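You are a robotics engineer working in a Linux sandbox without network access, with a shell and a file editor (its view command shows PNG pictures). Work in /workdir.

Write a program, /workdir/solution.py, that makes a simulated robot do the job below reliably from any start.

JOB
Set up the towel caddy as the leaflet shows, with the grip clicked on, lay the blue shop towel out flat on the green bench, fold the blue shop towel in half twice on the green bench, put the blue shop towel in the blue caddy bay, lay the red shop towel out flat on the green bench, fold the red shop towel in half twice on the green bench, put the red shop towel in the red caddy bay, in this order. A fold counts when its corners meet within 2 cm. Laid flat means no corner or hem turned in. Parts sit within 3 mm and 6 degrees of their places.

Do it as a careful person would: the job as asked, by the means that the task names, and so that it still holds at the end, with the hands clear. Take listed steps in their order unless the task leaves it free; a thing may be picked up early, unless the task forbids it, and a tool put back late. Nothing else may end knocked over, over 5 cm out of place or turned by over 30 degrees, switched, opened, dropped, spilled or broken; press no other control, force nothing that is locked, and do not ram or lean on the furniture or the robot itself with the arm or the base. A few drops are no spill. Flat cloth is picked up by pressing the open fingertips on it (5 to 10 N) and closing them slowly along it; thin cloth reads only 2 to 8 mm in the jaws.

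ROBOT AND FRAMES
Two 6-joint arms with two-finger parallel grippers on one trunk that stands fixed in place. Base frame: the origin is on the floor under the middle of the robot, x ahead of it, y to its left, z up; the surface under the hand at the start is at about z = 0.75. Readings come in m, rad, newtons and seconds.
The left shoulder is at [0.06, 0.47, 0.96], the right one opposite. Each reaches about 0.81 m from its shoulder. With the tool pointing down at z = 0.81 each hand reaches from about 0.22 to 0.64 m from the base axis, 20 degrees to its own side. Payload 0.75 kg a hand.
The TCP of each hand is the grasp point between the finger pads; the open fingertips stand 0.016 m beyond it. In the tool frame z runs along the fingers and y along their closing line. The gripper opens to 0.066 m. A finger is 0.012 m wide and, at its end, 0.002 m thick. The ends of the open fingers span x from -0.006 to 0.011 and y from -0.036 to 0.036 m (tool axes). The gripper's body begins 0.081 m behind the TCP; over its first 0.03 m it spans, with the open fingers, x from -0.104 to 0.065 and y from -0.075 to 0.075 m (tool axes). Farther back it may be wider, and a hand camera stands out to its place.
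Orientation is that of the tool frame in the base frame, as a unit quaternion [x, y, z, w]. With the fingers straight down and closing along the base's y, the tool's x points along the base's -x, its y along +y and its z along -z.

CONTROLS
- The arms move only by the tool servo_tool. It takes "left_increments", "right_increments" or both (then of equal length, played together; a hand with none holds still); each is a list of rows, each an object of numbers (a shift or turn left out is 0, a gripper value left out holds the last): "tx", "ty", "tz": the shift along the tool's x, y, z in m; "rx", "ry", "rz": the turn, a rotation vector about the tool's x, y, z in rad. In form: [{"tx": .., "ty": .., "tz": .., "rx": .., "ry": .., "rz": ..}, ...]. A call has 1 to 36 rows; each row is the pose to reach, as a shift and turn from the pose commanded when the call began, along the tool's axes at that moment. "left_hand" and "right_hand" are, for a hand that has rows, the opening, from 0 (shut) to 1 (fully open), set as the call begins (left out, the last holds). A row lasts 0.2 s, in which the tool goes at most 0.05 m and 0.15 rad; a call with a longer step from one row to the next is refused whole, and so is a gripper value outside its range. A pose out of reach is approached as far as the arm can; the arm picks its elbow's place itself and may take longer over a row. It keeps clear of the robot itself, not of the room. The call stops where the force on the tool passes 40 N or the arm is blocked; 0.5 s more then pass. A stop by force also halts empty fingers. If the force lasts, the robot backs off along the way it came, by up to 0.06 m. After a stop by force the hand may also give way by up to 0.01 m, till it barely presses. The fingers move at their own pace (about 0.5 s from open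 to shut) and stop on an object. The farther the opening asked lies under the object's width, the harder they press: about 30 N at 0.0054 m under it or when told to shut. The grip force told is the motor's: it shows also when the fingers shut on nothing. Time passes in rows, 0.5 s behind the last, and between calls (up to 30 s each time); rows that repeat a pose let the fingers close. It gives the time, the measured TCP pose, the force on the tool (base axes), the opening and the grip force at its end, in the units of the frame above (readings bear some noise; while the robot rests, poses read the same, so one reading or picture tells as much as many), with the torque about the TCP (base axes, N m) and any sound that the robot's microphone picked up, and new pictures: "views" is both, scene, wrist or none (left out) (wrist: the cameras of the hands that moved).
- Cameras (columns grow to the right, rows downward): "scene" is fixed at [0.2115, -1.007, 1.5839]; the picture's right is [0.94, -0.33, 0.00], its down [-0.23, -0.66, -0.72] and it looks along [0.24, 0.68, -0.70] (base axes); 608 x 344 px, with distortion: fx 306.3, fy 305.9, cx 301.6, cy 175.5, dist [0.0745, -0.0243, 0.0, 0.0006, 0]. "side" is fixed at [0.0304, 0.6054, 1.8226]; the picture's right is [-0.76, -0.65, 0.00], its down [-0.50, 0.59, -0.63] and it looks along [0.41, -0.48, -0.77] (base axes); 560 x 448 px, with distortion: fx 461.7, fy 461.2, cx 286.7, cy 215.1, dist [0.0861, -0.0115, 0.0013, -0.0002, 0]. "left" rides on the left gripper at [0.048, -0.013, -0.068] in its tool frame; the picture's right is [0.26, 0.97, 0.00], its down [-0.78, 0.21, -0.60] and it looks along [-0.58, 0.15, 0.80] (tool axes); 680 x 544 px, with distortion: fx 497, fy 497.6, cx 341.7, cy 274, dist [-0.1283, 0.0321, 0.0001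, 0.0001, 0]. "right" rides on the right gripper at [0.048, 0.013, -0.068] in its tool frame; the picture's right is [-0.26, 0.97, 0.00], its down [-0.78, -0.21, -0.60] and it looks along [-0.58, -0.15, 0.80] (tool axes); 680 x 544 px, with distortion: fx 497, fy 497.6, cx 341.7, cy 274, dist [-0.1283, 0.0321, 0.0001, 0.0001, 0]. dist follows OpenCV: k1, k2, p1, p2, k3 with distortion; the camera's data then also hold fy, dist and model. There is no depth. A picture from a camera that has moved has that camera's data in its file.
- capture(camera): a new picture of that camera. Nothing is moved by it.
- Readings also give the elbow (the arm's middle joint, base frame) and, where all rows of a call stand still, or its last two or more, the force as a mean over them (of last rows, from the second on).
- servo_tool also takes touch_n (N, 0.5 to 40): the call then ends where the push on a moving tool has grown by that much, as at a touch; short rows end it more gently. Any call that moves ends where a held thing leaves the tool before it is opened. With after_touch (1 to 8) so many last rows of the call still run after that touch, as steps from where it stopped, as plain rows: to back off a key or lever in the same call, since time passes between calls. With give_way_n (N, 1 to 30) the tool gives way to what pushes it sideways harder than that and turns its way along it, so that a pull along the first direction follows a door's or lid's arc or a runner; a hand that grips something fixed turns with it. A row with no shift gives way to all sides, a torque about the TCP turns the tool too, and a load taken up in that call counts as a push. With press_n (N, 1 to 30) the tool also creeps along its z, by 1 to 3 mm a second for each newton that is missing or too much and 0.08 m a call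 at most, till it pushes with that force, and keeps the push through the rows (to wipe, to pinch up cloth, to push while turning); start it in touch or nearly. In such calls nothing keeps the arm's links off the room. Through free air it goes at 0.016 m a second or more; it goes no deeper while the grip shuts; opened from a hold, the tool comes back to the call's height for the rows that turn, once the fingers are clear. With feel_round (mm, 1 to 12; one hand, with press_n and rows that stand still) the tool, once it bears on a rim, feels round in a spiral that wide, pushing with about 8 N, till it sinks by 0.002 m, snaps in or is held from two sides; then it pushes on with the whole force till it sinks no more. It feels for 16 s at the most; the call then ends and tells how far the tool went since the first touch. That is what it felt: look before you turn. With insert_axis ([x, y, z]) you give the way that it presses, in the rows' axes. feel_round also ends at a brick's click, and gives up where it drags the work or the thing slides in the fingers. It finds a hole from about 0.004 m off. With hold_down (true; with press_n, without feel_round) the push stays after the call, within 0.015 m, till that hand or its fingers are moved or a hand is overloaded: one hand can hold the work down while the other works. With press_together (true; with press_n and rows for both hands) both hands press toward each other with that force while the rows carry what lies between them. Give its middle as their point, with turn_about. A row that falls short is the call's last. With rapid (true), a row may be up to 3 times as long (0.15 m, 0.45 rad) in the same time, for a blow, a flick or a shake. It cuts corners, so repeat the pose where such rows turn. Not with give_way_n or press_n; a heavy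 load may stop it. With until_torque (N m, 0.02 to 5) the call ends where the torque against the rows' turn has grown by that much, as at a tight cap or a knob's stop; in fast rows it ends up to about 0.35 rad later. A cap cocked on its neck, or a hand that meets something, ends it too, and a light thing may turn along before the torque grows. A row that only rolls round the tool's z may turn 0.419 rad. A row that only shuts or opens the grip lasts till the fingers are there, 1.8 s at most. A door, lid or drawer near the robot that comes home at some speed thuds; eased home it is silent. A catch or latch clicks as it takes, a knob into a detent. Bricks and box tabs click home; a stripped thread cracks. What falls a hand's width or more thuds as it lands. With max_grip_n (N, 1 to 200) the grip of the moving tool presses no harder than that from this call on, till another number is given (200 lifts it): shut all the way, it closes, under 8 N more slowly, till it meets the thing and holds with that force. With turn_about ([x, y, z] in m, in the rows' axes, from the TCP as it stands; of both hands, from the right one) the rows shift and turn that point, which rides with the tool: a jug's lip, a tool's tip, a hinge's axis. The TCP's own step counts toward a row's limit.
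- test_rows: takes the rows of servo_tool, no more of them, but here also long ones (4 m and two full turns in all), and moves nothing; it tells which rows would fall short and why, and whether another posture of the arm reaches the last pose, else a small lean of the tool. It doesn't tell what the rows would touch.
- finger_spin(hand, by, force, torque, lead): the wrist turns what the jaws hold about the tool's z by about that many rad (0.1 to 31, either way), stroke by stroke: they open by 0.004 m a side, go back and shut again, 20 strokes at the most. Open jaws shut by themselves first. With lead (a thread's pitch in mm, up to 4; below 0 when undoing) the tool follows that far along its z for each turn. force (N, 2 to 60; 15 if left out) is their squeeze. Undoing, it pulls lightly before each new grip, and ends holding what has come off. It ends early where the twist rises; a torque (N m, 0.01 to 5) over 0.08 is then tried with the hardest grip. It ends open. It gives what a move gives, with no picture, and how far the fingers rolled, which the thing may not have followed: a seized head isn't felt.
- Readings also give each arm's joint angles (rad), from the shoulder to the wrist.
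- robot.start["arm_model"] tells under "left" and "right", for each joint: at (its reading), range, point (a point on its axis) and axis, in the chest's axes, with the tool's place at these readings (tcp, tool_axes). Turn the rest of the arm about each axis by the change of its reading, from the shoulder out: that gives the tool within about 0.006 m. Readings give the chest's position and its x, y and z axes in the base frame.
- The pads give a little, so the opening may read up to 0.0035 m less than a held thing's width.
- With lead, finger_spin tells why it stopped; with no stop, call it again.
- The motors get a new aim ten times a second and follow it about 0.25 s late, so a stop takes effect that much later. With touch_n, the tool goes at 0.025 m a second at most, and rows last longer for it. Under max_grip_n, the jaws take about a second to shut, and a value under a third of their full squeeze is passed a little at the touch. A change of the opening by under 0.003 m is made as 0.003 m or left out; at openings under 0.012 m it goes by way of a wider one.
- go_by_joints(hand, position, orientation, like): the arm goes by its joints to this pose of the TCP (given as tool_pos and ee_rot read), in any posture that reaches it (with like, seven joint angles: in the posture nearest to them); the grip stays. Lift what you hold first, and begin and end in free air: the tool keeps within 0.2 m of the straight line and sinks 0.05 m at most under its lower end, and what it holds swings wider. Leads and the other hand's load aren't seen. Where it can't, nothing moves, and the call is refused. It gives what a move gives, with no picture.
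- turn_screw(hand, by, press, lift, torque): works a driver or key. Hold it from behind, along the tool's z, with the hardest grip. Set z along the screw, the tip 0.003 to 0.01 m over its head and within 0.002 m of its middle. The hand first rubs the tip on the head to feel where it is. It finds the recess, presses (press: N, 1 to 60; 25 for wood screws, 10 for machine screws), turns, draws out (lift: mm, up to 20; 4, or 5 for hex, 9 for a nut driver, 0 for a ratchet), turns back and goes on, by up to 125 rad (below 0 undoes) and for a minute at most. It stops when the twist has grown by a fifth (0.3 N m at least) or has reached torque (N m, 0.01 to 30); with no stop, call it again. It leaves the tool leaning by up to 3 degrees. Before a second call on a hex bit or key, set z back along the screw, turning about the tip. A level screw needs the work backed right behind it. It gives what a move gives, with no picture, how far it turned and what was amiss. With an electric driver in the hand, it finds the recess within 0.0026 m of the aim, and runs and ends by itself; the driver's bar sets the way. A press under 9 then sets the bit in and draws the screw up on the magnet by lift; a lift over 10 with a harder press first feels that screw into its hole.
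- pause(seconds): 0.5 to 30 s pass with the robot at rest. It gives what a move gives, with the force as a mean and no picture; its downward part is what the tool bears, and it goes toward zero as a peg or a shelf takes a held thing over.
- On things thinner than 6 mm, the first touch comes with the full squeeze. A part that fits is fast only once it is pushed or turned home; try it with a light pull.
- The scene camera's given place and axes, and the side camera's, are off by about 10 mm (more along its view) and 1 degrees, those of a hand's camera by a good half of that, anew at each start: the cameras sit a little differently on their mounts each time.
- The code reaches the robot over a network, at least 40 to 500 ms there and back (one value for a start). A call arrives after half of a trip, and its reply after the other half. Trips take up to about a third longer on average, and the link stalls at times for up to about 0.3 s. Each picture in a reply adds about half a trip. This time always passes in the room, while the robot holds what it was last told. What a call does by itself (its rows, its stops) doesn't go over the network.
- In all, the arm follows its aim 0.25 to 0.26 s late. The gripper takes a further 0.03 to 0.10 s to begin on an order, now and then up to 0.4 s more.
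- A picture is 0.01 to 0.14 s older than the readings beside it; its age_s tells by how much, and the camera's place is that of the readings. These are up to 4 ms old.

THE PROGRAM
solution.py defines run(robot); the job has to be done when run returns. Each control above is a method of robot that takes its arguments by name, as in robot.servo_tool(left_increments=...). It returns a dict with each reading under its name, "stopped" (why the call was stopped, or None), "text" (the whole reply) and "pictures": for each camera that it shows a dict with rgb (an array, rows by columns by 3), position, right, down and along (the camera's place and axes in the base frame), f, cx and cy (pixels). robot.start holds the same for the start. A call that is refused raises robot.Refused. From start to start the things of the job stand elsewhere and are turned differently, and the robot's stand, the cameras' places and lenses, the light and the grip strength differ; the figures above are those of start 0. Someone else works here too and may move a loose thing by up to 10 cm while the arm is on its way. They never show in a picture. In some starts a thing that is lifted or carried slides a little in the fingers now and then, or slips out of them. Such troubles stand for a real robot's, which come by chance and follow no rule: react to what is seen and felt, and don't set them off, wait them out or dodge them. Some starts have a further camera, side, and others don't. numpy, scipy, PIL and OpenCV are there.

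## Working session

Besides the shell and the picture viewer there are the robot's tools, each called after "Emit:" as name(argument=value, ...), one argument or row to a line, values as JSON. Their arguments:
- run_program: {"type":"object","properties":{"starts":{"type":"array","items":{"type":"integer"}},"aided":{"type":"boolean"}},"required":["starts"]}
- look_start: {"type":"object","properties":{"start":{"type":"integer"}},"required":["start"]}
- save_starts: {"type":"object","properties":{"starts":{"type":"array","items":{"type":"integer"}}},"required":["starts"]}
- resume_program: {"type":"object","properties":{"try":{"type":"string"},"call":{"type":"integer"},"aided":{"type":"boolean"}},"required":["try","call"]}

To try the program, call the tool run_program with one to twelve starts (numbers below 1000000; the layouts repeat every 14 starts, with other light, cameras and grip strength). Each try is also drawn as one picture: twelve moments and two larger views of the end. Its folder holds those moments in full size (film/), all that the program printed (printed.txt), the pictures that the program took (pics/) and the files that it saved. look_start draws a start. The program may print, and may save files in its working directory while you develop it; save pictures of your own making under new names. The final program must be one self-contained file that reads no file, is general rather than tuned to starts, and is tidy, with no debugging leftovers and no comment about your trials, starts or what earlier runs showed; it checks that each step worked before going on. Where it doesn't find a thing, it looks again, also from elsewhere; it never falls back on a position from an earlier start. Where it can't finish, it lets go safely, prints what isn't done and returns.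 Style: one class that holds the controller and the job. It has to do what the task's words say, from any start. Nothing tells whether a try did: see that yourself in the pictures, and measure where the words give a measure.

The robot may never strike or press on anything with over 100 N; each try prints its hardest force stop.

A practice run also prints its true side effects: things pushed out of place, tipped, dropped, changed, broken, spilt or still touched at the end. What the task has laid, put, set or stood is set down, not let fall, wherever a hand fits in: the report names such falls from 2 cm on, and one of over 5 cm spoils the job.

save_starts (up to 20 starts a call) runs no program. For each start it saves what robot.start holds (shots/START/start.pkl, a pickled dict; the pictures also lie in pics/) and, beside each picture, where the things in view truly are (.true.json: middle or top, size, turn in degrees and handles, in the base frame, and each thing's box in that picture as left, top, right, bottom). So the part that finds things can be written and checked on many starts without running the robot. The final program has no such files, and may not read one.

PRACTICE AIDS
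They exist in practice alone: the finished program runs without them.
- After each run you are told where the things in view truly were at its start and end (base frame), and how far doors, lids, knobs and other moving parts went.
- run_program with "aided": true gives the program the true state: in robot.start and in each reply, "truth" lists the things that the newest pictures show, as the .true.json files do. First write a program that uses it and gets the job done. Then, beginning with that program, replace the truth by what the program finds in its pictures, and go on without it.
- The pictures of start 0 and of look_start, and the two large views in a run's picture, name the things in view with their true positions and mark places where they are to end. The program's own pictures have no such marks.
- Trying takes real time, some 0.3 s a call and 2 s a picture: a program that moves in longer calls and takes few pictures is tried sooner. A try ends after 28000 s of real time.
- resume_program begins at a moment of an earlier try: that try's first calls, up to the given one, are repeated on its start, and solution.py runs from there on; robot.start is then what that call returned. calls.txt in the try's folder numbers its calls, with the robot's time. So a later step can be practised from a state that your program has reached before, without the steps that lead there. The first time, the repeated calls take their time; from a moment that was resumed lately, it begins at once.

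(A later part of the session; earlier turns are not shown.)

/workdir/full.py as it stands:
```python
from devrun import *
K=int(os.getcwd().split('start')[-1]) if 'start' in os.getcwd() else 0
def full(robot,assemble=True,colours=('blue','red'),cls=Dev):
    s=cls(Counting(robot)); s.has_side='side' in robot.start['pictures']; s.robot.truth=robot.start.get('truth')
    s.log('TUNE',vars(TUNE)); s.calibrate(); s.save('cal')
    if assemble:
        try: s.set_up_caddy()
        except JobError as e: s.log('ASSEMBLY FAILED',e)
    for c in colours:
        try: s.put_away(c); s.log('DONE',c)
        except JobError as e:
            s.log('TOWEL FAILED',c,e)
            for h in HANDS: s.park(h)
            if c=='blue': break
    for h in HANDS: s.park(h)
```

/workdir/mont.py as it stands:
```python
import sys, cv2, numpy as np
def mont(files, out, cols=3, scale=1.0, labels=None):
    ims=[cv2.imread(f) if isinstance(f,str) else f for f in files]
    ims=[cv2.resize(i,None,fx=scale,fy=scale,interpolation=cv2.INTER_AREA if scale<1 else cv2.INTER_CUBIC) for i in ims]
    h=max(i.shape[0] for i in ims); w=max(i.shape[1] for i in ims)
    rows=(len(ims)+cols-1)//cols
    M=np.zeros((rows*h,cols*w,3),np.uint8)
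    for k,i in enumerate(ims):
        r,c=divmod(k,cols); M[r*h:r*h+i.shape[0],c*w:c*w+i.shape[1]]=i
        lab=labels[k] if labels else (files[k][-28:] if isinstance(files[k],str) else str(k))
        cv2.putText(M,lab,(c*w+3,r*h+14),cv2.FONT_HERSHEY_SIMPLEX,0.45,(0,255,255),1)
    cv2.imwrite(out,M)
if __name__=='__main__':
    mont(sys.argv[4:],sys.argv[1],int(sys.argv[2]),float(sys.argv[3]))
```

View /workdir/v/a.png

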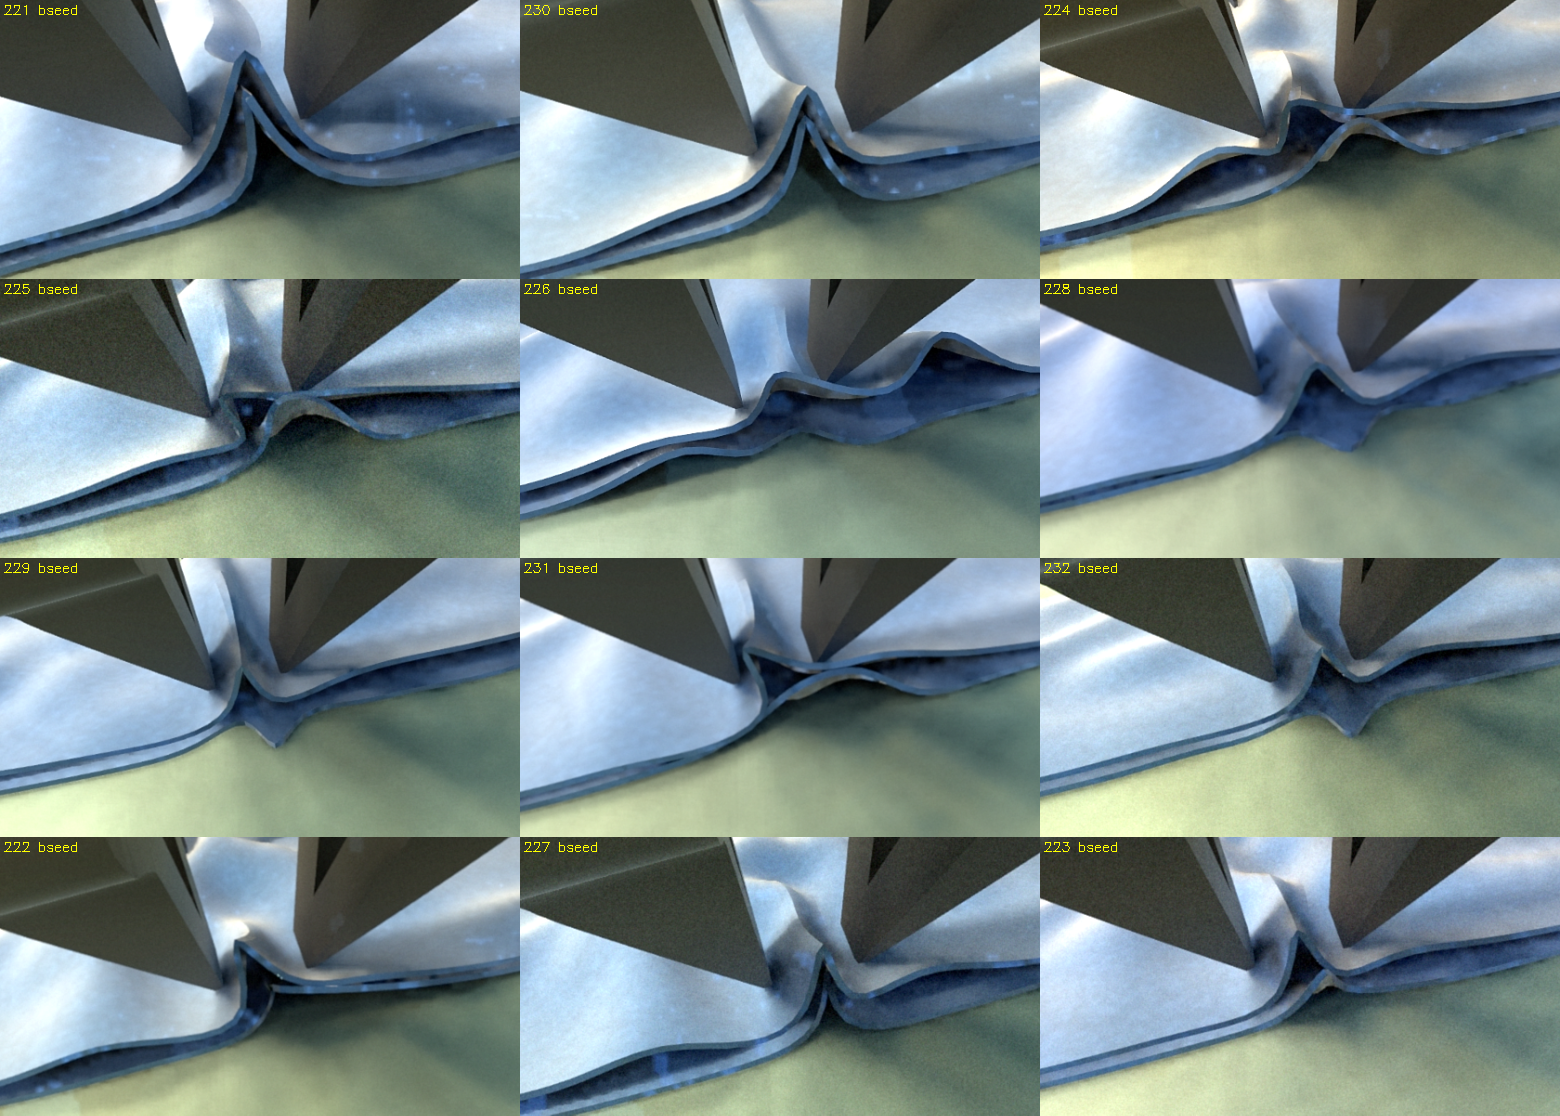

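```bash
cd /workdir && ls runs/078_start221 | head -30; ls runs/078_start221/pics | tail -4; ls runs/078_start221/views | tail -3; ls runs/078_start221/film; python3 - <<'E'
import glob,cv2,re,os,pickle,numpy as np
from mont import mont
from job import *
F=[];L=[]
for k,c in ((221,0),(221,1),(224,0),(226,1),(229,1),(230,0),(230,1),(232,1)):
    d=f'runs/078_start{k}'; part=open(d+'/log.txt').read().split('VARIANT')[1+c].split('\n')
    n=int([x for x in part if '] bay' in x][-1][1:].split()[0])
    im=cv2.imread(f'{d}/o_{n:03d}.png')[90:310,90:310].astype(float); im=np.clip(im*230/np.percentile(im.max(2),70),0,255).astype(np.uint8); F.append(im); L.append(f'{k} {c}')
    print([x.split(']]')[1][:30] for x in part if 'SEEN' in x][-2:])
mont(F,'v/a.png',4,1.75,L)
E
```

```text
blue_164.pkl
blue_215.pkl
blue_303.pkl
blue_327.pkl
blue_342.pkl
blue_374.pkl
blue_390.pkl
blue_clip.pkl
cal.pkl
calls.txt
divider.pkl
film
film.png
grip.pkl
log.txt
o_164.png
o_182.png
o_215.png
o_237.png
o_259.png
o_282.png
o_303.png
o_327.png
o_342.png
o_374.png
o_390.png
o_413.png
o_426.png
o_440.png
o_458.png
762_right.json
762_right.png
764_right.json
764_right.png
689.pkl
705.pkl
707.pkl
00_0s.png
01_42s.png
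02_86s.png
03_141s.png
04_197s.png
05_283s.png
06_393s.png
07_546s.png
08_711s.png
09_875s.png
10_1032s.png
11_1147s.png
[", 0.27, 0.764, 'maxd', 13]", ", 0.25, 0.785, 'maxd', 19]"]
[", 0.26, 0.764, 'maxd', 14]", ", 0.25, 0.784, 'maxd', 21]"]
[", 0.26, 0.774, 'maxd', 22]", ", 0.26, 0.782, 'maxd', 30]"]
[", 0.27, 0.766, 'maxd', 16]", ", 0.26, 0.78, 'maxd', 30]"]
[", 0.27, 0.766, 'maxd', 18]", ", 0.27, 0.779, 'maxd', 20]"]
[", 0.26, 0.766, 'maxd', 13]", ", 0.24, 0.786, 'maxd', 16]"]
[", 0.26, 0.766, 'maxd', 15]", ", 0.26, 0.776, 'maxd', 20]"]
[", 0.26, 0.769, 'maxd', 19]", ", 0.26, 0.78, 'maxd', 28]"]
```

View /workdir/v/a.png

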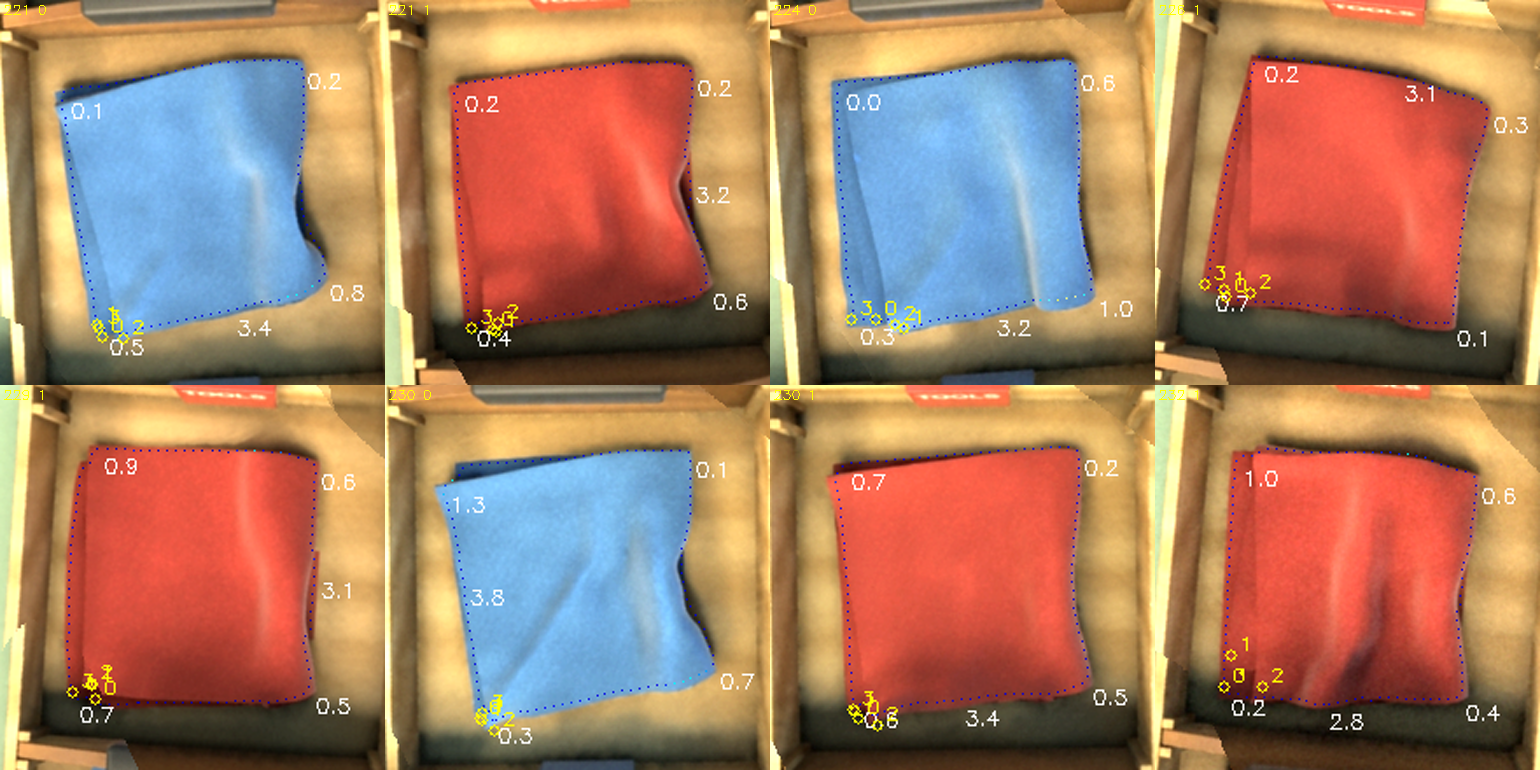

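```bash
cd /workdir && cat src/p5_caddy.py
```

```text
    # ----------------------------------------------------------------------- caddy

    def view_caddy(self, u, v, distance, yaw, pitch):
        """The right hand's view of a place in the caddy's frame, or None where it has no way there."""
        mount = self.arms["right"].mount
        rotation = hand_down(np.radians(yaw), np.radians(pitch)) @ mount[1]
        pose = compose(self.caddy, compose(((u, v, 0.03) - distance * rotation[:, 2], rotation), invert(mount)))
        return self.look("right") if self.clear_of_room(pose) and self.try_jump("right", pose) else None

    def place_caddy(self, pose):
        self.caddy = (at(pose[0], 0), turn([0, 0, bearing(pose[1][:, 0])]))

    def track_caddy(self, view, reaches=(16, 8, 4, 3)):
        """Brings the caddy's place up to date from a view. Tells whether enough of it showed."""
        fit = self.fit_model(view, self.caddy, self.caddy_edges, reaches, [0.003, 0.003, 1e-5, 1e-4, 1e-4, 0.01])
        if not fit or fit.support < max(40, 0.6 * fit.traced):
            return False
        self.place_caddy(fit.pose)
        return True

    def survey(self, places):
        """Views of places in and round the caddy, with the caddy's own place checked first."""
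        for _ in range(3):
            views = list(filter(None, (self.view_caddy(*place) for place in places)))
            sights = [sight for view in views for sight in [self.sight_caddy(view, self.caddy, 0)] if sight]
            sight = max(sights, key=lambda sight: sight.support, default=None)
            if sight and sight.support > 90 and self.track_caddy(sight.view):
                return views
            self.place_caddy(self.find_caddy().pose)
        raise JobError("the caddy is not to be seen")

    def sight_part(self, part, view, guess, spread, reaches=(24, 12, 6, 4, 3), any_colour=False):
        """The fit of a part near a guessed pose, with the share of its silhouette that was found."""
        fit = self.fit_model(view, guess, lambda eye: self.part_edges(part, eye, any_colour), reaches, spread)
        if fit:
            points = np.concatenate([line.points for line in self.part_edges(part, fit.camera[0])])
            in_sight = sample(view.masks["seen"], project(view, fit.camera, points)[None]).sum()
            fit.share = fit.support / max(in_sight, 0.5 * len(points))
        return fit

    def resight_part(self, part, view, guess, spread, wide):
        """The fit of a part that is most likely still at the guess; it is sought widely only if that fits better."""
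        near = self.sight_part(part, view, guess, np.divide(spread, 5), (7, 4, 3))
        far = self.sight_part(part, view, guess, spread, (wide, wide // 2, 8, 4, 3))
        return far if far and far.share > max(0.55, near.share + 0.25 if near else 0) else near

    @staticmethod
    def colour_on(part, view, pose):
        """How much of the part's top has the part's colour, if it is at this pose; None if that is out of sight."""
        (half, _), (_, height) = part.outline[-2:]
        top = [(u * part.thick, v * half, height - 0.005) for u in (-0.25, 0, 0.25) for v in np.linspace(-0.75, 0.75, 9)]
        pixels = project(view, compose(invert(pose), view.camera), top)[None]
        seen = sample(view.masks["seen"], pixels)
        return (seen * sample(view.masks[part.colour], pixels)).sum() / seen.sum() if seen.mean() > 0.4 else None

    def search_part(self, part, views):
        """Rough poses at which the views show the part standing."""
        step, height, length = 0.002, part.outline[1][1], 2 * part.outline[0][0]
        points = grid((0.16, -0.66), (0.72, 0.1), step, FLOOR + height)
        votes = []
        for view in views:
            pixels = pixels_of(view, points)
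            vote = sample(view.masks["seen"], pixels) * (2 * sample(view.masks[part.colour], pixels) - 1)
            if part.colour in LABELS:
                drop = (view.camera[0][2] - BENCH_Z - FLOOR) / (view.camera[0][2] - points[0, 0, 2])
                behind = (view.camera[0] + drop * (points - view.camera[0]) - self.caddy[0]) @ self.caddy[1]
                vote[(np.abs(behind[..., 0] - LABELS[part.colour]) < 0.028) & (np.abs(behind[..., 1]) < 0.058)
                     & (vote > 0)] = 0.3
            votes.append(vote)
        least = np.min(votes, 0)
        shape = np.where(least < -0.5, -1, np.max(votes, 0)).astype(np.float32)
        x, y = np.mgrid[-55:56, -55:56] * step
        yaws, scores = bearing(self.caddy[1][:, 0]) + np.arange(-15, 15) * np.pi / 30, []
        for yaw in yaws:
            beyond = np.maximum(np.abs(x * np.cos(yaw) + y * np.sin(yaw)) - part.thick / 2,
                                np.abs(y * np.cos(yaw) - x * np.sin(yaw)) - length / 2)
            core, ring = beyond < 0, (beyond > 0.002) & (beyond < 0.01)
            scores.append(cv2.filter2D(shape, -1, core / core.sum() - 0.7 * ring / ring.sum()))
        score, best, poses = np.max(scores, 0), np.argmax(scores, 0), []
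        for _ in range(3):
            k = np.unravel_index(score.argmax(), score.shape)
            inside = (np.abs((points[k] - self.caddy[0]) @ self.caddy[1])[:2] < [CADDY_U, CADDY_V]).all()
            poses.append((at(points[k], FLOOR * inside), turn([0, 0, yaws[best[k]]])))
            score[np.linalg.norm(points - points[k], axis=2) < 0.02] = -1
        return poses

    def find_part(self, part):
        """The pose at which the part stands."""
        for places in SURVEYS:
            views = self.survey(places)
            guesses = self.search_part(part, views)
            if part is DIVIDER:
                guesses.append(compose(self.caddy, placed(*SPARE_SLOT)))
            fits = [self.sight_part(part, view, guess, STANDING) for guess in guesses for view in views]
            self.log(part.name, "find", [fit and round(float(fit.share), 2) for fit in fits])
            fits = [fit for fit in fits if fit and all(
                colour is None or colour > 0.6 for colour in (self.colour_on(part, view, fit.pose) for view in views))]
            best = max(fits, key=lambda fit: fit.share, default=None)
            self.log(part.name, "best", best and self.rel(best.pose))
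            if best and best.share > 0.4:
                return best.pose
        raise JobError(f"the {part.name} is not to be seen")

    @staticmethod
    def grasp_of(part):
        """The tool's pose on the part, in the part's frame."""
        return fingertips_at((0, 0, part.hold), hand_down(0.0 if part.by_ends else np.pi / 2, part.pitch))

    @staticmethod
    def play_of(part):
        """The freedoms in which a held part may lie off its place between the fingers."""
        return np.array([1, 0, 1, 0, 1, 0] if part.by_ends else [0, 1, 1, 1, 0, 0])

    def holds(self, part):
        size = 2 * part.outline[0][0] if part.by_ends else part.thick
        return abs(self.width("right") - size + 0.001) < 0.003

    def pick_part(self, part, pose, fixed):
        """Takes the part and lifts it clear of the caddy's rim. Tells whether it is held.

        fixed says that the part sits in the caddy's slots or on its wall, and so goes with the caddy.
        """
        grasp, inside = self.grasp_of(part), compose(invert(self.caddy), pose)
        self.jump("right", raised(compose(pose, grasp), 0.12))
        self.move({"right": raised(compose(pose, grasp), 0.06)}, grip={"right": 1.0})
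        view = self.look("right")
        if fixed:
            if not self.track_caddy(view) and part is DIVIDER:
                return False
            pose = compose(self.caddy, inside)
        else:
            fit = self.resight_part(part, view, pose, STANDING, 24)
            self.log("hover", fit and (fit.share, fit.support, self.rel(fit.pose)))
            if fit and fit.share > 0.6:
                pose = fit.pose
            elif not fit or fit.share < 0.2 or (self.colour_on(part, view, pose) or 0) < 0.8:
                return False
        goal = compose(pose, grasp)
        self.move({"right": raised(goal, 0.035)}, grip={"right": 1.0 if part.by_ends else (part.thick + 0.016) / JAW})
        self.move({"right": goal}, speed=0.08, rest=1)
        self.hold(["right"], grip={"right": 0.0}, max_grip_n=200)
        self.log("shut", self.width("right"), self.rel(compose(self.pose("right"), invert(grasp))))
        shift = gap(placed(), compose(grasp, compose(invert(self.pose("right")), pose)))
        self.held = compose(invert(grasp), nudge(placed(), shift * self.play_of(part)))
        if self.holds(part):
            self.move({"right": raised(goal, RIM + 0.005)}, speed=0.08)
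        return self.holds(part)

    def part_at(self, part, u=0.0, v=0.0, z=0.0, lean=0.0):
        """The tool's pose that has the held part this far off its seat."""
        offset = (np.add(part.seat, (u, v, z)), turn([0, lean, 0]))
        return compose(compose(self.caddy, offset), invert(self.held))

    @staticmethod
    def silhouette(part, view, pose, margin):
        """The pixels that the part covers at this pose."""
        body = [(u * (part.thick / 2 + margin), side * (v + margin), z + margin * np.sign(z - 0.001))
                for v, z in part.outline for u in (-1, 1) for side in (-1, 1)]
        pixels = np.clip(project(view, compose(invert(pose), view.camera), body), -3000, 3000)
        return cv2.fillConvexPoly(np.zeros(view.rgb.shape[:2], np.uint8), cv2.convexHull(pixels.astype(np.int32)), 1) > 0

    def sight_held(self, part, view, bumped):
        """Brings the held part's pose in the tool frame up to date; a bumped clip may have swung between the pads."""
        def match(pose):
            inside = self.silhouette(part, view, pose, 0.0) & (view.masks["seen"] > 0)
            return 2 * (inside & coloured).sum() - inside.sum()

        guess = compose(view.tool, self.held)
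        coloured = cv2.morphologyEx(view.masks[part.colour], cv2.MORPH_CLOSE, np.ones((15, 15))) > 0
        if bumped and part.by_ends:
            best = max((compose(compose(view.tool, (PAD, turn([0, angle, 0]))), compose((-PAD, np.eye(3)), self.held))
                        for angle in np.linspace(0, 2.3 * part.lean, 21)), key=match)
            guess = best if match(best) > 1.15 * match(guess) else guess
        spread = np.where(self.play_of(part), [0.003] * 3 + [0.08] * 3, [0.0001] * 3 + [0.001] * 3)
        fit = self.resight_part(part, view, guess, spread, 48)
        self.log("held", fit and fit.share, fit and gap(placed(), compose(invert(compose(view.tool, self.held)), fit.pose)) * 1000)
        self.held = compose(invert(view.tool), fit.pose if fit and fit.share > 0.55 else guess)

    def carry_part(self, part, bumped):
        """Brings the held part over its seat, by way of a look at the caddy and at the part in the fingers."""
        u, v, z = compose(invert(self.caddy), compose(self.pose("right"), self.held))[0] - part.seat
        crossing = part.by_ends and (part.pause != 0 or u * part.seat[0] < -0.8 * part.seat[0] ** 2)
        over = max(z, (0.105 if crossing else RIM + 0.012) - part.seat[2], part.entry + 0.02)
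        self.move({"right": [self.part_at(part, u, v, over), self.part_at(part, part.pause, 0, over)]}, speed=0.15)
        view = self.look("right")
        self.sight_held(part, view, bumped)
        hidden = self.silhouette(part, view, compose(view.tool, self.held), 0.002)
        for mask in view.masks.values():
            mask[hidden] = 0
        before = self.caddy
        tracked = self.track_caddy(view)
        self.log("track", tracked, gap(before, self.caddy) * 1000)
        self.move({"right": [self.part_at(part, z=over), self.part_at(part, part.beside, 0, part.entry + 0.018, part.lean)]},
                  speed=0.1)
        self.move({"right": self.part_at(part, part.beside, 0, part.entry + 0.003, part.lean)}, speed=0.025)

    def insert_part(self, part, aside):
        """Feels the held part into its place: it sways across the caddy, slides along it and straightens up.

        Tells whether it went in.
        """
        beside, lean, push = part.beside, part.lean, part.feel
        rim, ledge = part.entry - 0.002, part.entry - part.notch - 0.0006
        keys = [(0, beside, 0, rim + 0.004, lean, 0), (3, beside, 0, rim, lean, 1)]
        keys += [(5 + 2 * k, beside, sway, rim, lean, 2) for k, sway in enumerate((0.002, -0.002, 0.0013, -0.001, 0))]
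        keys += [(15, beside, 0, ledge, lean, push), (21, -beside, 0, ledge, lean, push),
                 (26, -0.5 * beside, 0, ledge - 0.001, 0, push), (27, -0.4 * beside, 0, ledge - 0.001, 0, push),
                 (31, 0, 0, ledge - 0.008, 0, 1), (32, 0, 0, ledge - 0.008, 0, 1)]
        marks, *columns = zip(*keys)
        u, v, z, lean, push = (np.interp(np.arange(1, marks[-1] + 1), marks, column) for column in columns)
        path = [self.part_at(part, *row) for row in zip(u, v + aside, z, lean)]
        for rows in (slice(0, 15), slice(15, None)):
            stopped = self.follow({"right": path[rows]}, forces={"right": np.outer(push[rows], -UP)})
            short = self.pose("right")[0][2] - path[rows][-1][0][2]
            self.log("entered", stopped, short * 1000, self.state["right_contact_force"], self.width("right"))
            if stopped or short > (0.002 if rows.start else 0.004) or not self.holds(part):
                return False
        return True

    def press(self, force):
        """Pushes straight down with growing force, till something clicks. Tells whether it did."""
        (x, y, _), rotation = self.arms["right"].goal
        for push in range(4, force + 1, 4):
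            pose = (np.array([x, y, self.pose("right")[0][2] - 0.001]), rotation)
            stopped = self.follow({"right": [pose] * 2}, forces={"right": -push * UP})
            self.log("press", push, self.rel((fingertips_of(self.pose("right")), self.caddy[1]))[0], self.state["right_contact_force"])
            clicked = "heard" in self.state["text"]
            if stopped or clicked:
                break
        self.follow({"right": [self.pose("right")]})
        return clicked

    def push_home(self, part):
        """Pushes on the part's top with the shut fingers. Tells whether it clicked."""
        top = np.add(part.seat, (0, 0, part.outline[-1][1] + 0.004))
        pose = compose(self.caddy, fingertips_at(top, hand_down(0.0, part.pitch)))
        self.move({"right": at(self.pose("right")[0], top[2] + 0.04)})
        self.move({"right": raised(pose, 0.02)}, grip={"right": 0.0})
        self.move({"right": pose}, speed=0.06)
        return self.press(part.push)

    def settle_clip(self, part):
        """Rocks the clip between the loose fingers till it sinks into its notch, and pushes it home."""
        self.hold(["right"], grip={"right": (2 * part.outline[0][0] + 0.003) / JAW})
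        pose, across = self.pose("right"), self.caddy[1][:, 1]
        self.follow({"right": [(pose[0] + 0.001 * sway * across, pose[1])
                               for sway in (2, 4, 4, 1, -2, -4, -4, -1, 2, 2.5, 0, -1, 0)]})
        self.hold(["right"], grip={"right": 1.0})
        return self.push_home(part)

    def fit_part(self, part, bias):
        """Puts the held part in its place, trying from so far to the left of it on, and lets go of it.

        Tells whether it clicked.
        """
        for attempt, aside in enumerate(bias + 0.0015 * np.array([0, 0, -1, 1, -2, 2, -3, 3, -4, 4, -0.5, 0.5])):
            self.carry_part(part, attempt > 0)
            if not self.holds(part):
                return False
            if self.insert_part(part, aside):
                break
            self.move({"right": self.pose("right")[0] + 0.025 * UP}, speed=0.08)
        else:
            raise JobError(f"the {part.name} does not go into its place")
        self.move({"right": self.part_at(part, 0, aside, 0.005 if part.by_ends else 0.002)}, speed=0.05)
        if part.by_ends:
            return self.settle_clip(part)
        clicked = self.press(part.push)
        self.hold(["right"], grip={"right": (part.thick + 0.02) / JAW})
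        return clicked

    def check_seat(self, part):
        """Looks at the part's place. Tells whether the part is there, and how far it is off its seat (a six-vector).

        The divider may stand askew, with one end up on a wall.
        """
        self.move({"right": at(self.pose("right")[0], 0.15)}, grip={"right": max(self.arms["right"].opening, 0.1)})
        self.hold(["right"], grip={"right": 1.0})
        view = self.survey([part.view])[0]
        seat, spread = compose(self.caddy, placed(*part.seat)), [0.0003, 0.002, 0.002, 0.05, 0.005, 0.005]
        off, best = np.array([0, 0, 0.005, 0, 0, 0]), 0.55
        there = (self.colour_on(part, view, seat) or 0) > 0.55
        for roll in (0.0, -0.22, 0.22) if part is DIVIDER else (0.0,):
            guess = compose(seat, (abs(roll) * part.outline[0][0] * UP, turn([roll, 0, 0])))
            fit = self.sight_part(part, view, guess, spread, (16, 8, 5, 4)[roll == 0:], True)
            if fit and fit.share + abs(roll) * 0.7 > best and (self.colour_on(part, view, fit.pose) or 0) > 0.55:
                there, off, best = True, gap(placed(), compose(invert(seat), fit.pose)), fit.share + abs(roll) * 0.7
        self.log("seated", part.name, there, best, off * 1000)
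        return there, off

    def install(self, part):
        there, off = False, np.zeros(6)
        for attempt in range(6):
            askew = abs(off[3]) > 0.1
            pose = compose(self.caddy, nudge(placed(*part.seat), off if askew else np.r_[0.005 * UP, 0, 0, 0]))
            if there and part is GRIP:
                clicked = self.push_home(part)
            elif there and part.by_ends and attempt % 3:
                grasp = compose(pose, self.grasp_of(part))
                self.jump("right", raised(grasp, 0.08))
                self.move({"right": [raised(grasp, 0.03), grasp]}, speed=0.08)
                clicked = self.settle_clip(part)
            else:
                pose = pose if there else self.find_part(part)
                parked = np.abs(compose(invert(self.caddy), pose)[0] - SPARE_SLOT).max() < 0.006 and part is DIVIDER
                pose = compose(self.caddy, placed(*SPARE_SLOT)) if parked else pose
                clicked = self.pick_part(part, pose, there or parked) and self.fit_part(part, -0.005 * off[3] * askew)
                self.hold(["right"], grip={"right": min(1.0, (self.width("right") + 0.012) / JAW)})
            there, off = self.check_seat(part)
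            if there and (clicked if part is GRIP else abs(off[2]) < 0.0025 and abs(off[3]) < 0.05):
                return
        raise JobError(f"the {part.name} is not in its place")

    def set_up_caddy(self):
        for part in PARTS:
            self.install(part)
            self.mark(part)
```

```bash
cd /workdir && cat src/p6_towel_vision.py; cat ed.py
```

```text
    # ---------------------------------------------------------------- seeing a towel

    def views_of(self, place, distance=0.42):
        """Views of a place on the bench from three sides; away from the middle, all by the nearer hand."""
        views = []
        for hand, slant in TOWEL_VIEWS:
            hand = hand if abs(place[1] - WORK[1]) < 0.13 else HANDS[int(place[1] < 0)]
            self.park(HANDS[hand == "left"])
            pose = self.vantage(hand, at(place, 0), distance, slant)
            if pose is not None and self.try_jump(hand, pose):
                if self.width(hand) < 0.06:
                    self.hold([hand], grip={hand: 1.0})
                views.append(self.look(hand))
        return views

    @staticmethod
    def votes_for(colour, view, points):
        """1 where the view shows cloth at the points, -1 where it shows the ground, else 0."""
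        pixels = pixels_of(view, points)
        seen, cloth, green, wood = (sample(view.masks[kind], pixels) for kind in ("seen", colour, "green", "wood"))
        return cv2.GaussianBlur(seen * (cloth - np.maximum(green, wood) * (1 - cloth)), (0, 0), 0.8)

    def outline_towel(self, colour, views, place, height=0.001):
        """The towel's footprint and its outline, anticlockwise in steps of a millimetre. None if there is none.

        A raised edge lies elsewhere in each view, a flat one doesn't; blur is that spread, in mm.
        """
        points = grid(np.subtract(place[:2], 0.3), np.add(place[:2], 0.3), 0.001, height)
        votes = np.array([self.votes_for(colour, view, points) for view in views])
        outer = (votes.max(0) > 0.3) & (points[..., 0] < 0.82) & (points[..., 1] < 0.53)
        inner = outer & (votes.min(0) > -0.3)
        most = cv2.morphologyEx((outer & (votes.mean(0) > 0.05)).astype(np.uint8), cv2.MORPH_OPEN, np.ones((3, 3)))
        contour = largest_contour(most)
        if cv2.contourArea(contour) < 8000:
            return None
        hidden = ndimage.binary_dilation(~np.any([sample(view.masks["seen"], pixels_of(view, points)) > 0.5
                                                  for view in views], 0), iterations=2)
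        hidden &= cv2.fillConvexPoly(np.zeros_like(most), cv2.convexHull(contour), 1) > 0
        contour, inner, outer = largest_contour(most | hidden), inner | hidden, outer | hidden
        most = cv2.drawContours(np.zeros_like(most), [contour], 0, 1, -1) > 0
        ring = ndimage.gaussian_filter1d(contour[:, 0, ::-1].astype(float), 1.2, axis=0, mode="wrap")
        lengths = np.r_[0, np.cumsum(np.linalg.norm(np.diff(ring, axis=0, append=ring[:1]), axis=1))]
        ring = np.transpose([np.interp(np.arange(lengths[-1] - 0.5), lengths[:-1], x, period=lengths[-1])
                             for x in ring.T])
        outward = unit(np.roll(ring, -4, 0) - np.roll(ring, 4, 0))[:, ::-1] * [1, -1]
        blur = sum(ndimage.map_coordinates((outer & ~inner).astype(np.float32), (ring + k * outward).T, order=1)
                   for k in range(-7, 8))
        outline = at(points[0, 0], 0) + 0.001 * np.c_[ring + 0.5 * outward, np.zeros(len(ring))]
        return SimpleNamespace(colour=colour, points=points, inner=inner & most, outer=outer, outline=outline,
                               ground=votes.min(0) < -0.5, blur=blur, area=most.sum() * 1e-6, centre=at(points[most].mean(0), 0))

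    def find_towel(self, colour, guess=None):
        """Looks for the towel, first where it is expected."""
        for place in ([] if guess is None else [guess]) + TOWEL_PLACES:
            for _ in range(3):
                views = self.views_of(place)
                towel = self.outline_towel(colour, views, place) if views else None
                if not towel:
                    break
                if np.linalg.norm(towel.centre[:2] - place[:2]) < 0.06 + max(0.0, 0.05 - towel.area):
                    return self.seen(towel, views)
                place = towel.centre
        raise JobError(f"the {colour} towel is not to be seen")

    def unmoved(self, towel, view, point):
        """Whether the view shows the towel round this point as it was mapped."""
        near = np.linalg.norm(towel.points[..., :2] - point[:2], axis=2) < 0.045
        votes = self.votes_for(towel.colour, view, towel.points)
        cloth = votes[near & ndimage.binary_erosion(towel.inner, iterations=4)]
        ground = votes[near & ~ndimage.binary_dilation(towel.outer, iterations=4)]
        self.log("unmoved", len(cloth), (cloth < -0.5).mean(), len(ground), (ground > 0.5).mean() if len(ground) else 0)
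        return (cloth < -0.5).sum() <= 0.12 * len(cloth) and (ground > 0.5).sum() <= 0.35 * len(ground) + 150

    @staticmethod
    def corners_of(towel, indices=None):
        """The outline's corners, or these points of it: their legs, and how unlike a flat corner of cloth they are."""
        def shifted(steps):
            return np.roll(towel.outline, -steps, 0)

        def covered(k, side, leg):
            """How far the outline leaves this leg outward, as it does where the leg runs under another layer."""
            run = towel.outline[(k + side * np.arange(15, 76)) % len(towel.blur)]
            return ((run - run[0]) @ np.cross(leg, side * UP)).max()

        ahead, behind = unit(shifted(22) - shifted(5)), unit(shifted(-22) - shifted(-5))
        sine = np.cross(ahead, behind)[:, 2]
        angle = np.arctan2(sine, (ahead * behind).sum(1)) % (2 * np.pi)
        tips = shifted(5) + ahead * (np.cross(shifted(-5) - shifted(5), behind)[:, 2] / np.maximum(sine, 0.3))[:, None]
        blunt = np.linalg.norm(tips - towel.outline, axis=1)
        tip_blur, leg_blur = (ndimage.uniform_filter1d(towel.blur, size, mode="wrap") for size in (13, 45))
        doubt = np.abs(angle - np.pi / 2) / 0.45 + np.maximum(blunt - 0.002, 0) / 0.003 + tip_blur / 4 + leg_blur / 4
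        if indices is None:
            indices = sorted(np.flatnonzero(doubt == ndimage.minimum_filter1d(doubt, 61, mode="wrap")), key=doubt.item)
        return [SimpleNamespace(index=k, point=towel.outline[k], legs={1: ahead[k], -1: behind[k]}, doubt=doubt[k],
                                inward=unit(ahead[k] + behind[k]),
                                covered={1: covered(k, 1, ahead[k]), -1: covered(k, -1, behind[k])}) for k in indices]

    @staticmethod
    def side_of(towel, start, end):
        """The outline from one of its points to another: its points, span, length and blur, and how it bulges."""
        indices = (start + np.arange((end - start) % len(towel.blur) + 1)) % len(towel.blur)
        points = towel.outline[indices]
        outward = np.cross(unit(points[-1] - points[0]), UP)
        return SimpleNamespace(points=points, span=np.linalg.norm(points[-1] - points[0]), length=0.001 * len(indices),
                               blur=towel.blur[indices].mean(), outward=outward, bulge=(points - points[0]) @ outward)

    def quad_of(self, towel):
        """The towel as a four-sided figure, anticlockwise: the corners where its sides would meet, how far the
        cloth falls short of each, and each side's span and bend."""
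        angle = np.radians(cv2.minAreaRect(towel.outline[:, :2].astype(np.float32))[2])
        tips = [int(np.argmax(towel.outline @ heading(angle + (k + 0.5) * np.pi / 2))) for k in range(4)]
        normals, offsets, bends = [], [], []
        for k in range(4):
            points = self.side_of(towel, tips[k], tips[k - 3]).points[:, :2]
            first, second = (np.median(points[int(a * len(points)):int(b * len(points)) + 1], 0)
                             for a, b in ((0.08, 0.4), (0.6, 0.92)))
            across = angle + (k + 1) * np.pi / 2
            normals.append(heading(across + np.clip(wrap(bearing(second - first) - np.pi / 2 - across), -0.5, 0.5))[:2])
            offsets.append(normals[k] @ (first + second) / 2)
            bends.append(np.percentile(np.abs(points @ normals[k] - offsets[k]), 90))
        corners = np.array([at(np.linalg.solve([normals[k - 1], normals[k]], [offsets[k - 1], offsets[k]]), 0)
                            for k in range(4)])
        inward = unit(towel.centre - corners)
        curls = np.array([((towel.outline - corner) @ way).min() for corner, way in zip(corners, inward)])
        return SimpleNamespace(corners=corners, curls=curls, bends=np.array(bends),
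                               sides=np.linalg.norm(np.roll(corners, -1, 0) - corners, axis=1))

    @staticmethod
    def span_of(towel, point, way):
        """How far the towel reaches this way from a point on it."""
        ahead, beside = ((towel.outline - point) @ axis for axis in (way, np.cross(UP, way)))
        return np.median(ahead[(ahead > 0) & (np.abs(beside) < 0.012)])

    def folds_of(self, towel):
        """How often the towel is folded in half, as far as its outline tells. None if it lies otherwise."""
        quad = self.quad_of(towel)
        if quad.sides.min() > SIDE - 0.03 and towel.area > 0.895 * SIDE ** 2 and quad.bends.max() < 0.0125:
            return 0
        for folds, width in ((1, SIDE), (2, SIDE / 2)):
            if np.abs(np.sort(quad.sides) - [SIDE / 2 - 0.01, SIDE / 2 - 0.005, width, width]).max() < 0.032:
                return folds
        return None
def sub(f,old,new):
    f='/workdir/src/'+f+'.py'; s=open(f).read(); assert s.count(old)==1,(s.count(old),old); open(f,'w').write(s.replace(old,new))
def method(f,name,new):
    import re
    f='/workdir/src/'+f+'.py'; s=open(f).read()
    m=re.search(r'(    @staticmethod\n)?    def '+name+r'\(.*?(?=\n    def |\n    @static|\n    # ---|\n\ndef |\Z)',s,re.S); assert m,name
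    open(f,'w').write(s[:m.start()]+new.strip('\n')+'\n'+s[m.end():] if new else s[:m.start()]+s[m.end()+1:])
```

```bash
cd /workdir && cat exp6.py; for r in 072 074 075 076 077 078; do d=$(ls -d runs/${r}_* | head -1); echo $r $(grep -c . $d/calls.txt) $(tail -1 $d/log.txt | cut -c1-20) $(grep saved $d/log.txt | sed -n '1p;$p' | awk '{print $4,$7}'); done; grep saved runs/078_start221/log.txt | awk '{print $2,$4,$7}' | tr '\n' ';'; grep -n "def park" -A12 src/*.py; grep -n "self.log\|self.mark\|self.rel" src/p3* src/p4*
```

```text
from full import *
import glob
from dev import loadview
RUN=int(os.path.basename(os.getcwd())[:3]) if os.path.basename(os.getcwd())[:3].isdigit() else 0
class Exp6(Dev):
    style='plain'; squeeze=30
    def snap(s,tag,hands=('right',)):
        for h in hands:
            p=s.robot.capture(camera=h)['pictures'][h]['rgb']; cv2.imwrite(f'w_{s.colour}_{tag}_{h[0]}.png',np.ascontiguousarray(p[::-1,::-1,::-1]))
    def truth(s,tag):
        super().truth(tag)
        if s.second and tag in('pinched','plumb','hanging'): s.snap(tag)
    second=False
    def pinch(s,towel,grips,bite,plies=1):
        s.second=plies==2
        if plies!=2 or s.style=='plain': return super().pinch(towel,grips,bite,plies)
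        poses, hands = {hand: s.grip_pose(grip) for hand, grip in grips.items()}, list(grips)
        if not s.approach(towel, poses, s.stages[0][0]/66 if s.style=='two' else bite / JAW): return False
        if s.style=='steps':
            s.touch_down(poses,7); s.snap('66')
            for w in (50,36,24,14):
                s.hold(hands,2,grip=dict.fromkeys(hands,w/66),max_grip_n=30); s.snap(str(w))
            s.hold(hands,2,grip=dict.fromkeys(hands,0.0))
        if s.style=='zip':
            s.move({'right':raised(poses['right'],.03)},grip={'right':.044/JAW})
            s.touch_down({'left':poses['left']},7); s.hold(['left'],2,grip={'left':0.0},max_grip_n=30); s.snap('zip'); Dev.truth(s,'zipped')
            s.touch_down({'right':poses['right']},7); s.snap('44'); s.hold(['right'],2,grip={'right':0.0},max_grip_n=30)
        if s.style=='two':
            for k,(w0,w1,F) in enumerate(s.stages):
                if k:
                    s.follow({h:[raised(poses[h],z) for z in (0,.002,.004)] for h in hands})
                    s.hold(hands,2,grip=dict.fromkeys(hands,w0/66))
                    s.follow({h:[raised(poses[h],z) for z in (.002,0,0,0)] for h in hands},forces=dict.fromkeys(hands,np.outer([0,.4,.8,1],-F*UP)))
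                else: s.touch_down(poses,F)
                s.snap(f'a{k}'); s.hold(hands,2,grip=dict.fromkeys(hands,w1/66),max_grip_n=s.squeeze)
                if k<len(s.stages)-1: s.snap(f'b{k}'); Dev.truth(s,'gathered')
        s.log("pinched", [(gap(poses[hand], s.pose(hand))[:3] * 1000, s.width(hand), grips[hand].pitch) for hand in grips])
        return all(map(s.holds_cloth,hands))
def one(robot,colour,cls=Exp6,**kw):
    s=cls(Counting(robot)); s.has_side='side' in robot.start['pictures']; s.robot.truth=robot.start.get('truth')
    vars(TUNE).update(dict(passes=2,steps=10,until=2,colour=colour),**kw); s.style=kw.get('style','plain'); s.stages=kw.get('stages')
    s.log('TUNE',vars(TUNE)); s.calibrate()
    if colour=='red':
        b=s.find_towel('blue'); s.slide_towel(b,b.centre,at((.30,.40),0),0.0)
    s.put_away(colour)

def again(robot,f,**kw):
    s=Exp6.load(robot,'/workdir/runs/'+f+'.pkl'); s.has_side=any('side' in x for x in os.listdir('/workdir/runs/'+f.split('/')[0]+'/pics'))
    vars(s).update(kw); s.log('TUNE',dict(vars(TUNE),**kw)); c=s.colour
    t=s.outline_towel(c,[loadview(x)[0] for x in sorted(glob.glob('/workdir/runs/'+f.split('/')[0]+'/views/*.pkl')) if int(x[-7:-4])<=s.robot.n][-3:],WORK); s.robot.truth=robot.start.get('truth'); s.seen(t,[]) if 0 else s.log('SEEN','TRUE',(np.array(s.true(c+' shop towel')['own_corners'])*1000-[0,0,750]).round().astype(int)); s.log('STATE',c,1); t=s.fold(t,1); s.log('STATE',c,s.folds_of(t)); return s
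072 330 [329 535s] TOWEL FAI cal 05:36:20 blue_314 05:49:36
074 967 [966 1600s] TOWEL FA cal 06:42:58 red_966 07:27:55
075 460 [459 734s] DONE blue cal 07:43:12 blue_434 08:00:30
076 277 [273 439s] TRIAL F25 blue_45 08:21:24 blue_222 08:30:57
077 363 [360 583s] TRIAL fas blue_45 08:48:12 blue_224 09:02:29
078 708 [707 1144s] DONE red cal 09:37:49 red_684 10:22:36
62s] cal 09:37:49;106s] divider 09:39:18;147s] grip 09:40:45;197s] red_clip 09:42:17;246s] blue_clip 09:43:46;269s] blue_164 09:44:29;349s] blue_215 09:47:41;486s] blue_303 09:52:55;530s] blue_327 09:55:51;558s] blue_342 09:57:06;614s] blue_374 10:01:24;640s] blue_390 10:02:40;691s] red_426 10:05:45;860s] red_531 10:13:13;960s] red_595 10:16:24;1005s] red_619 10:18:07;1032s] red_634 10:18:51;1084s] red_668 10:21:34;1111s] red_684 10:22:36;src/p4_calib.py:3:    def park(self, hand):
src/p4_calib.py-4-        if np.linalg.norm(self.pose(hand)[0] - PARKED[hand]) > 0.02:
src/p4_calib.py-5-            self.jump(hand, (np.array(PARKED[hand]), hand_down(0.0)))
src/p4_calib.py-6-
src/p4_calib.py-7-    @staticmethod
src/p4_calib.py-8-    def search_caddy(view):
src/p4_calib.py-9-        """The rough pose that best matches the caddy's colours, anywhere on the bench."""
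src/p4_calib.py-10-        step, points = 0.006, grid((0.0, -0.9), (1.0, 0.7), 0.006, 0.02)
src/p4_calib.py-11-        pixels = pixels_of(view, points)
src/p4_calib.py-12-        maps = {kind: sample(view.masks[kind], pixels) for kind in ("wood", "green", "red", "blue")}
src/p4_calib.py-13-        maps["tray"] = maps["wood"] - maps["green"]
src/p4_calib.py-14-        x, y = np.mgrid[-44:45, -44:45] * step
src/p4_calib.py-15-        best = (-np.inf,)
src/p4_calib.py:118:            self.log("calibration", len(views), [fit.support for fit in sights], len(fingers), misfit)
```

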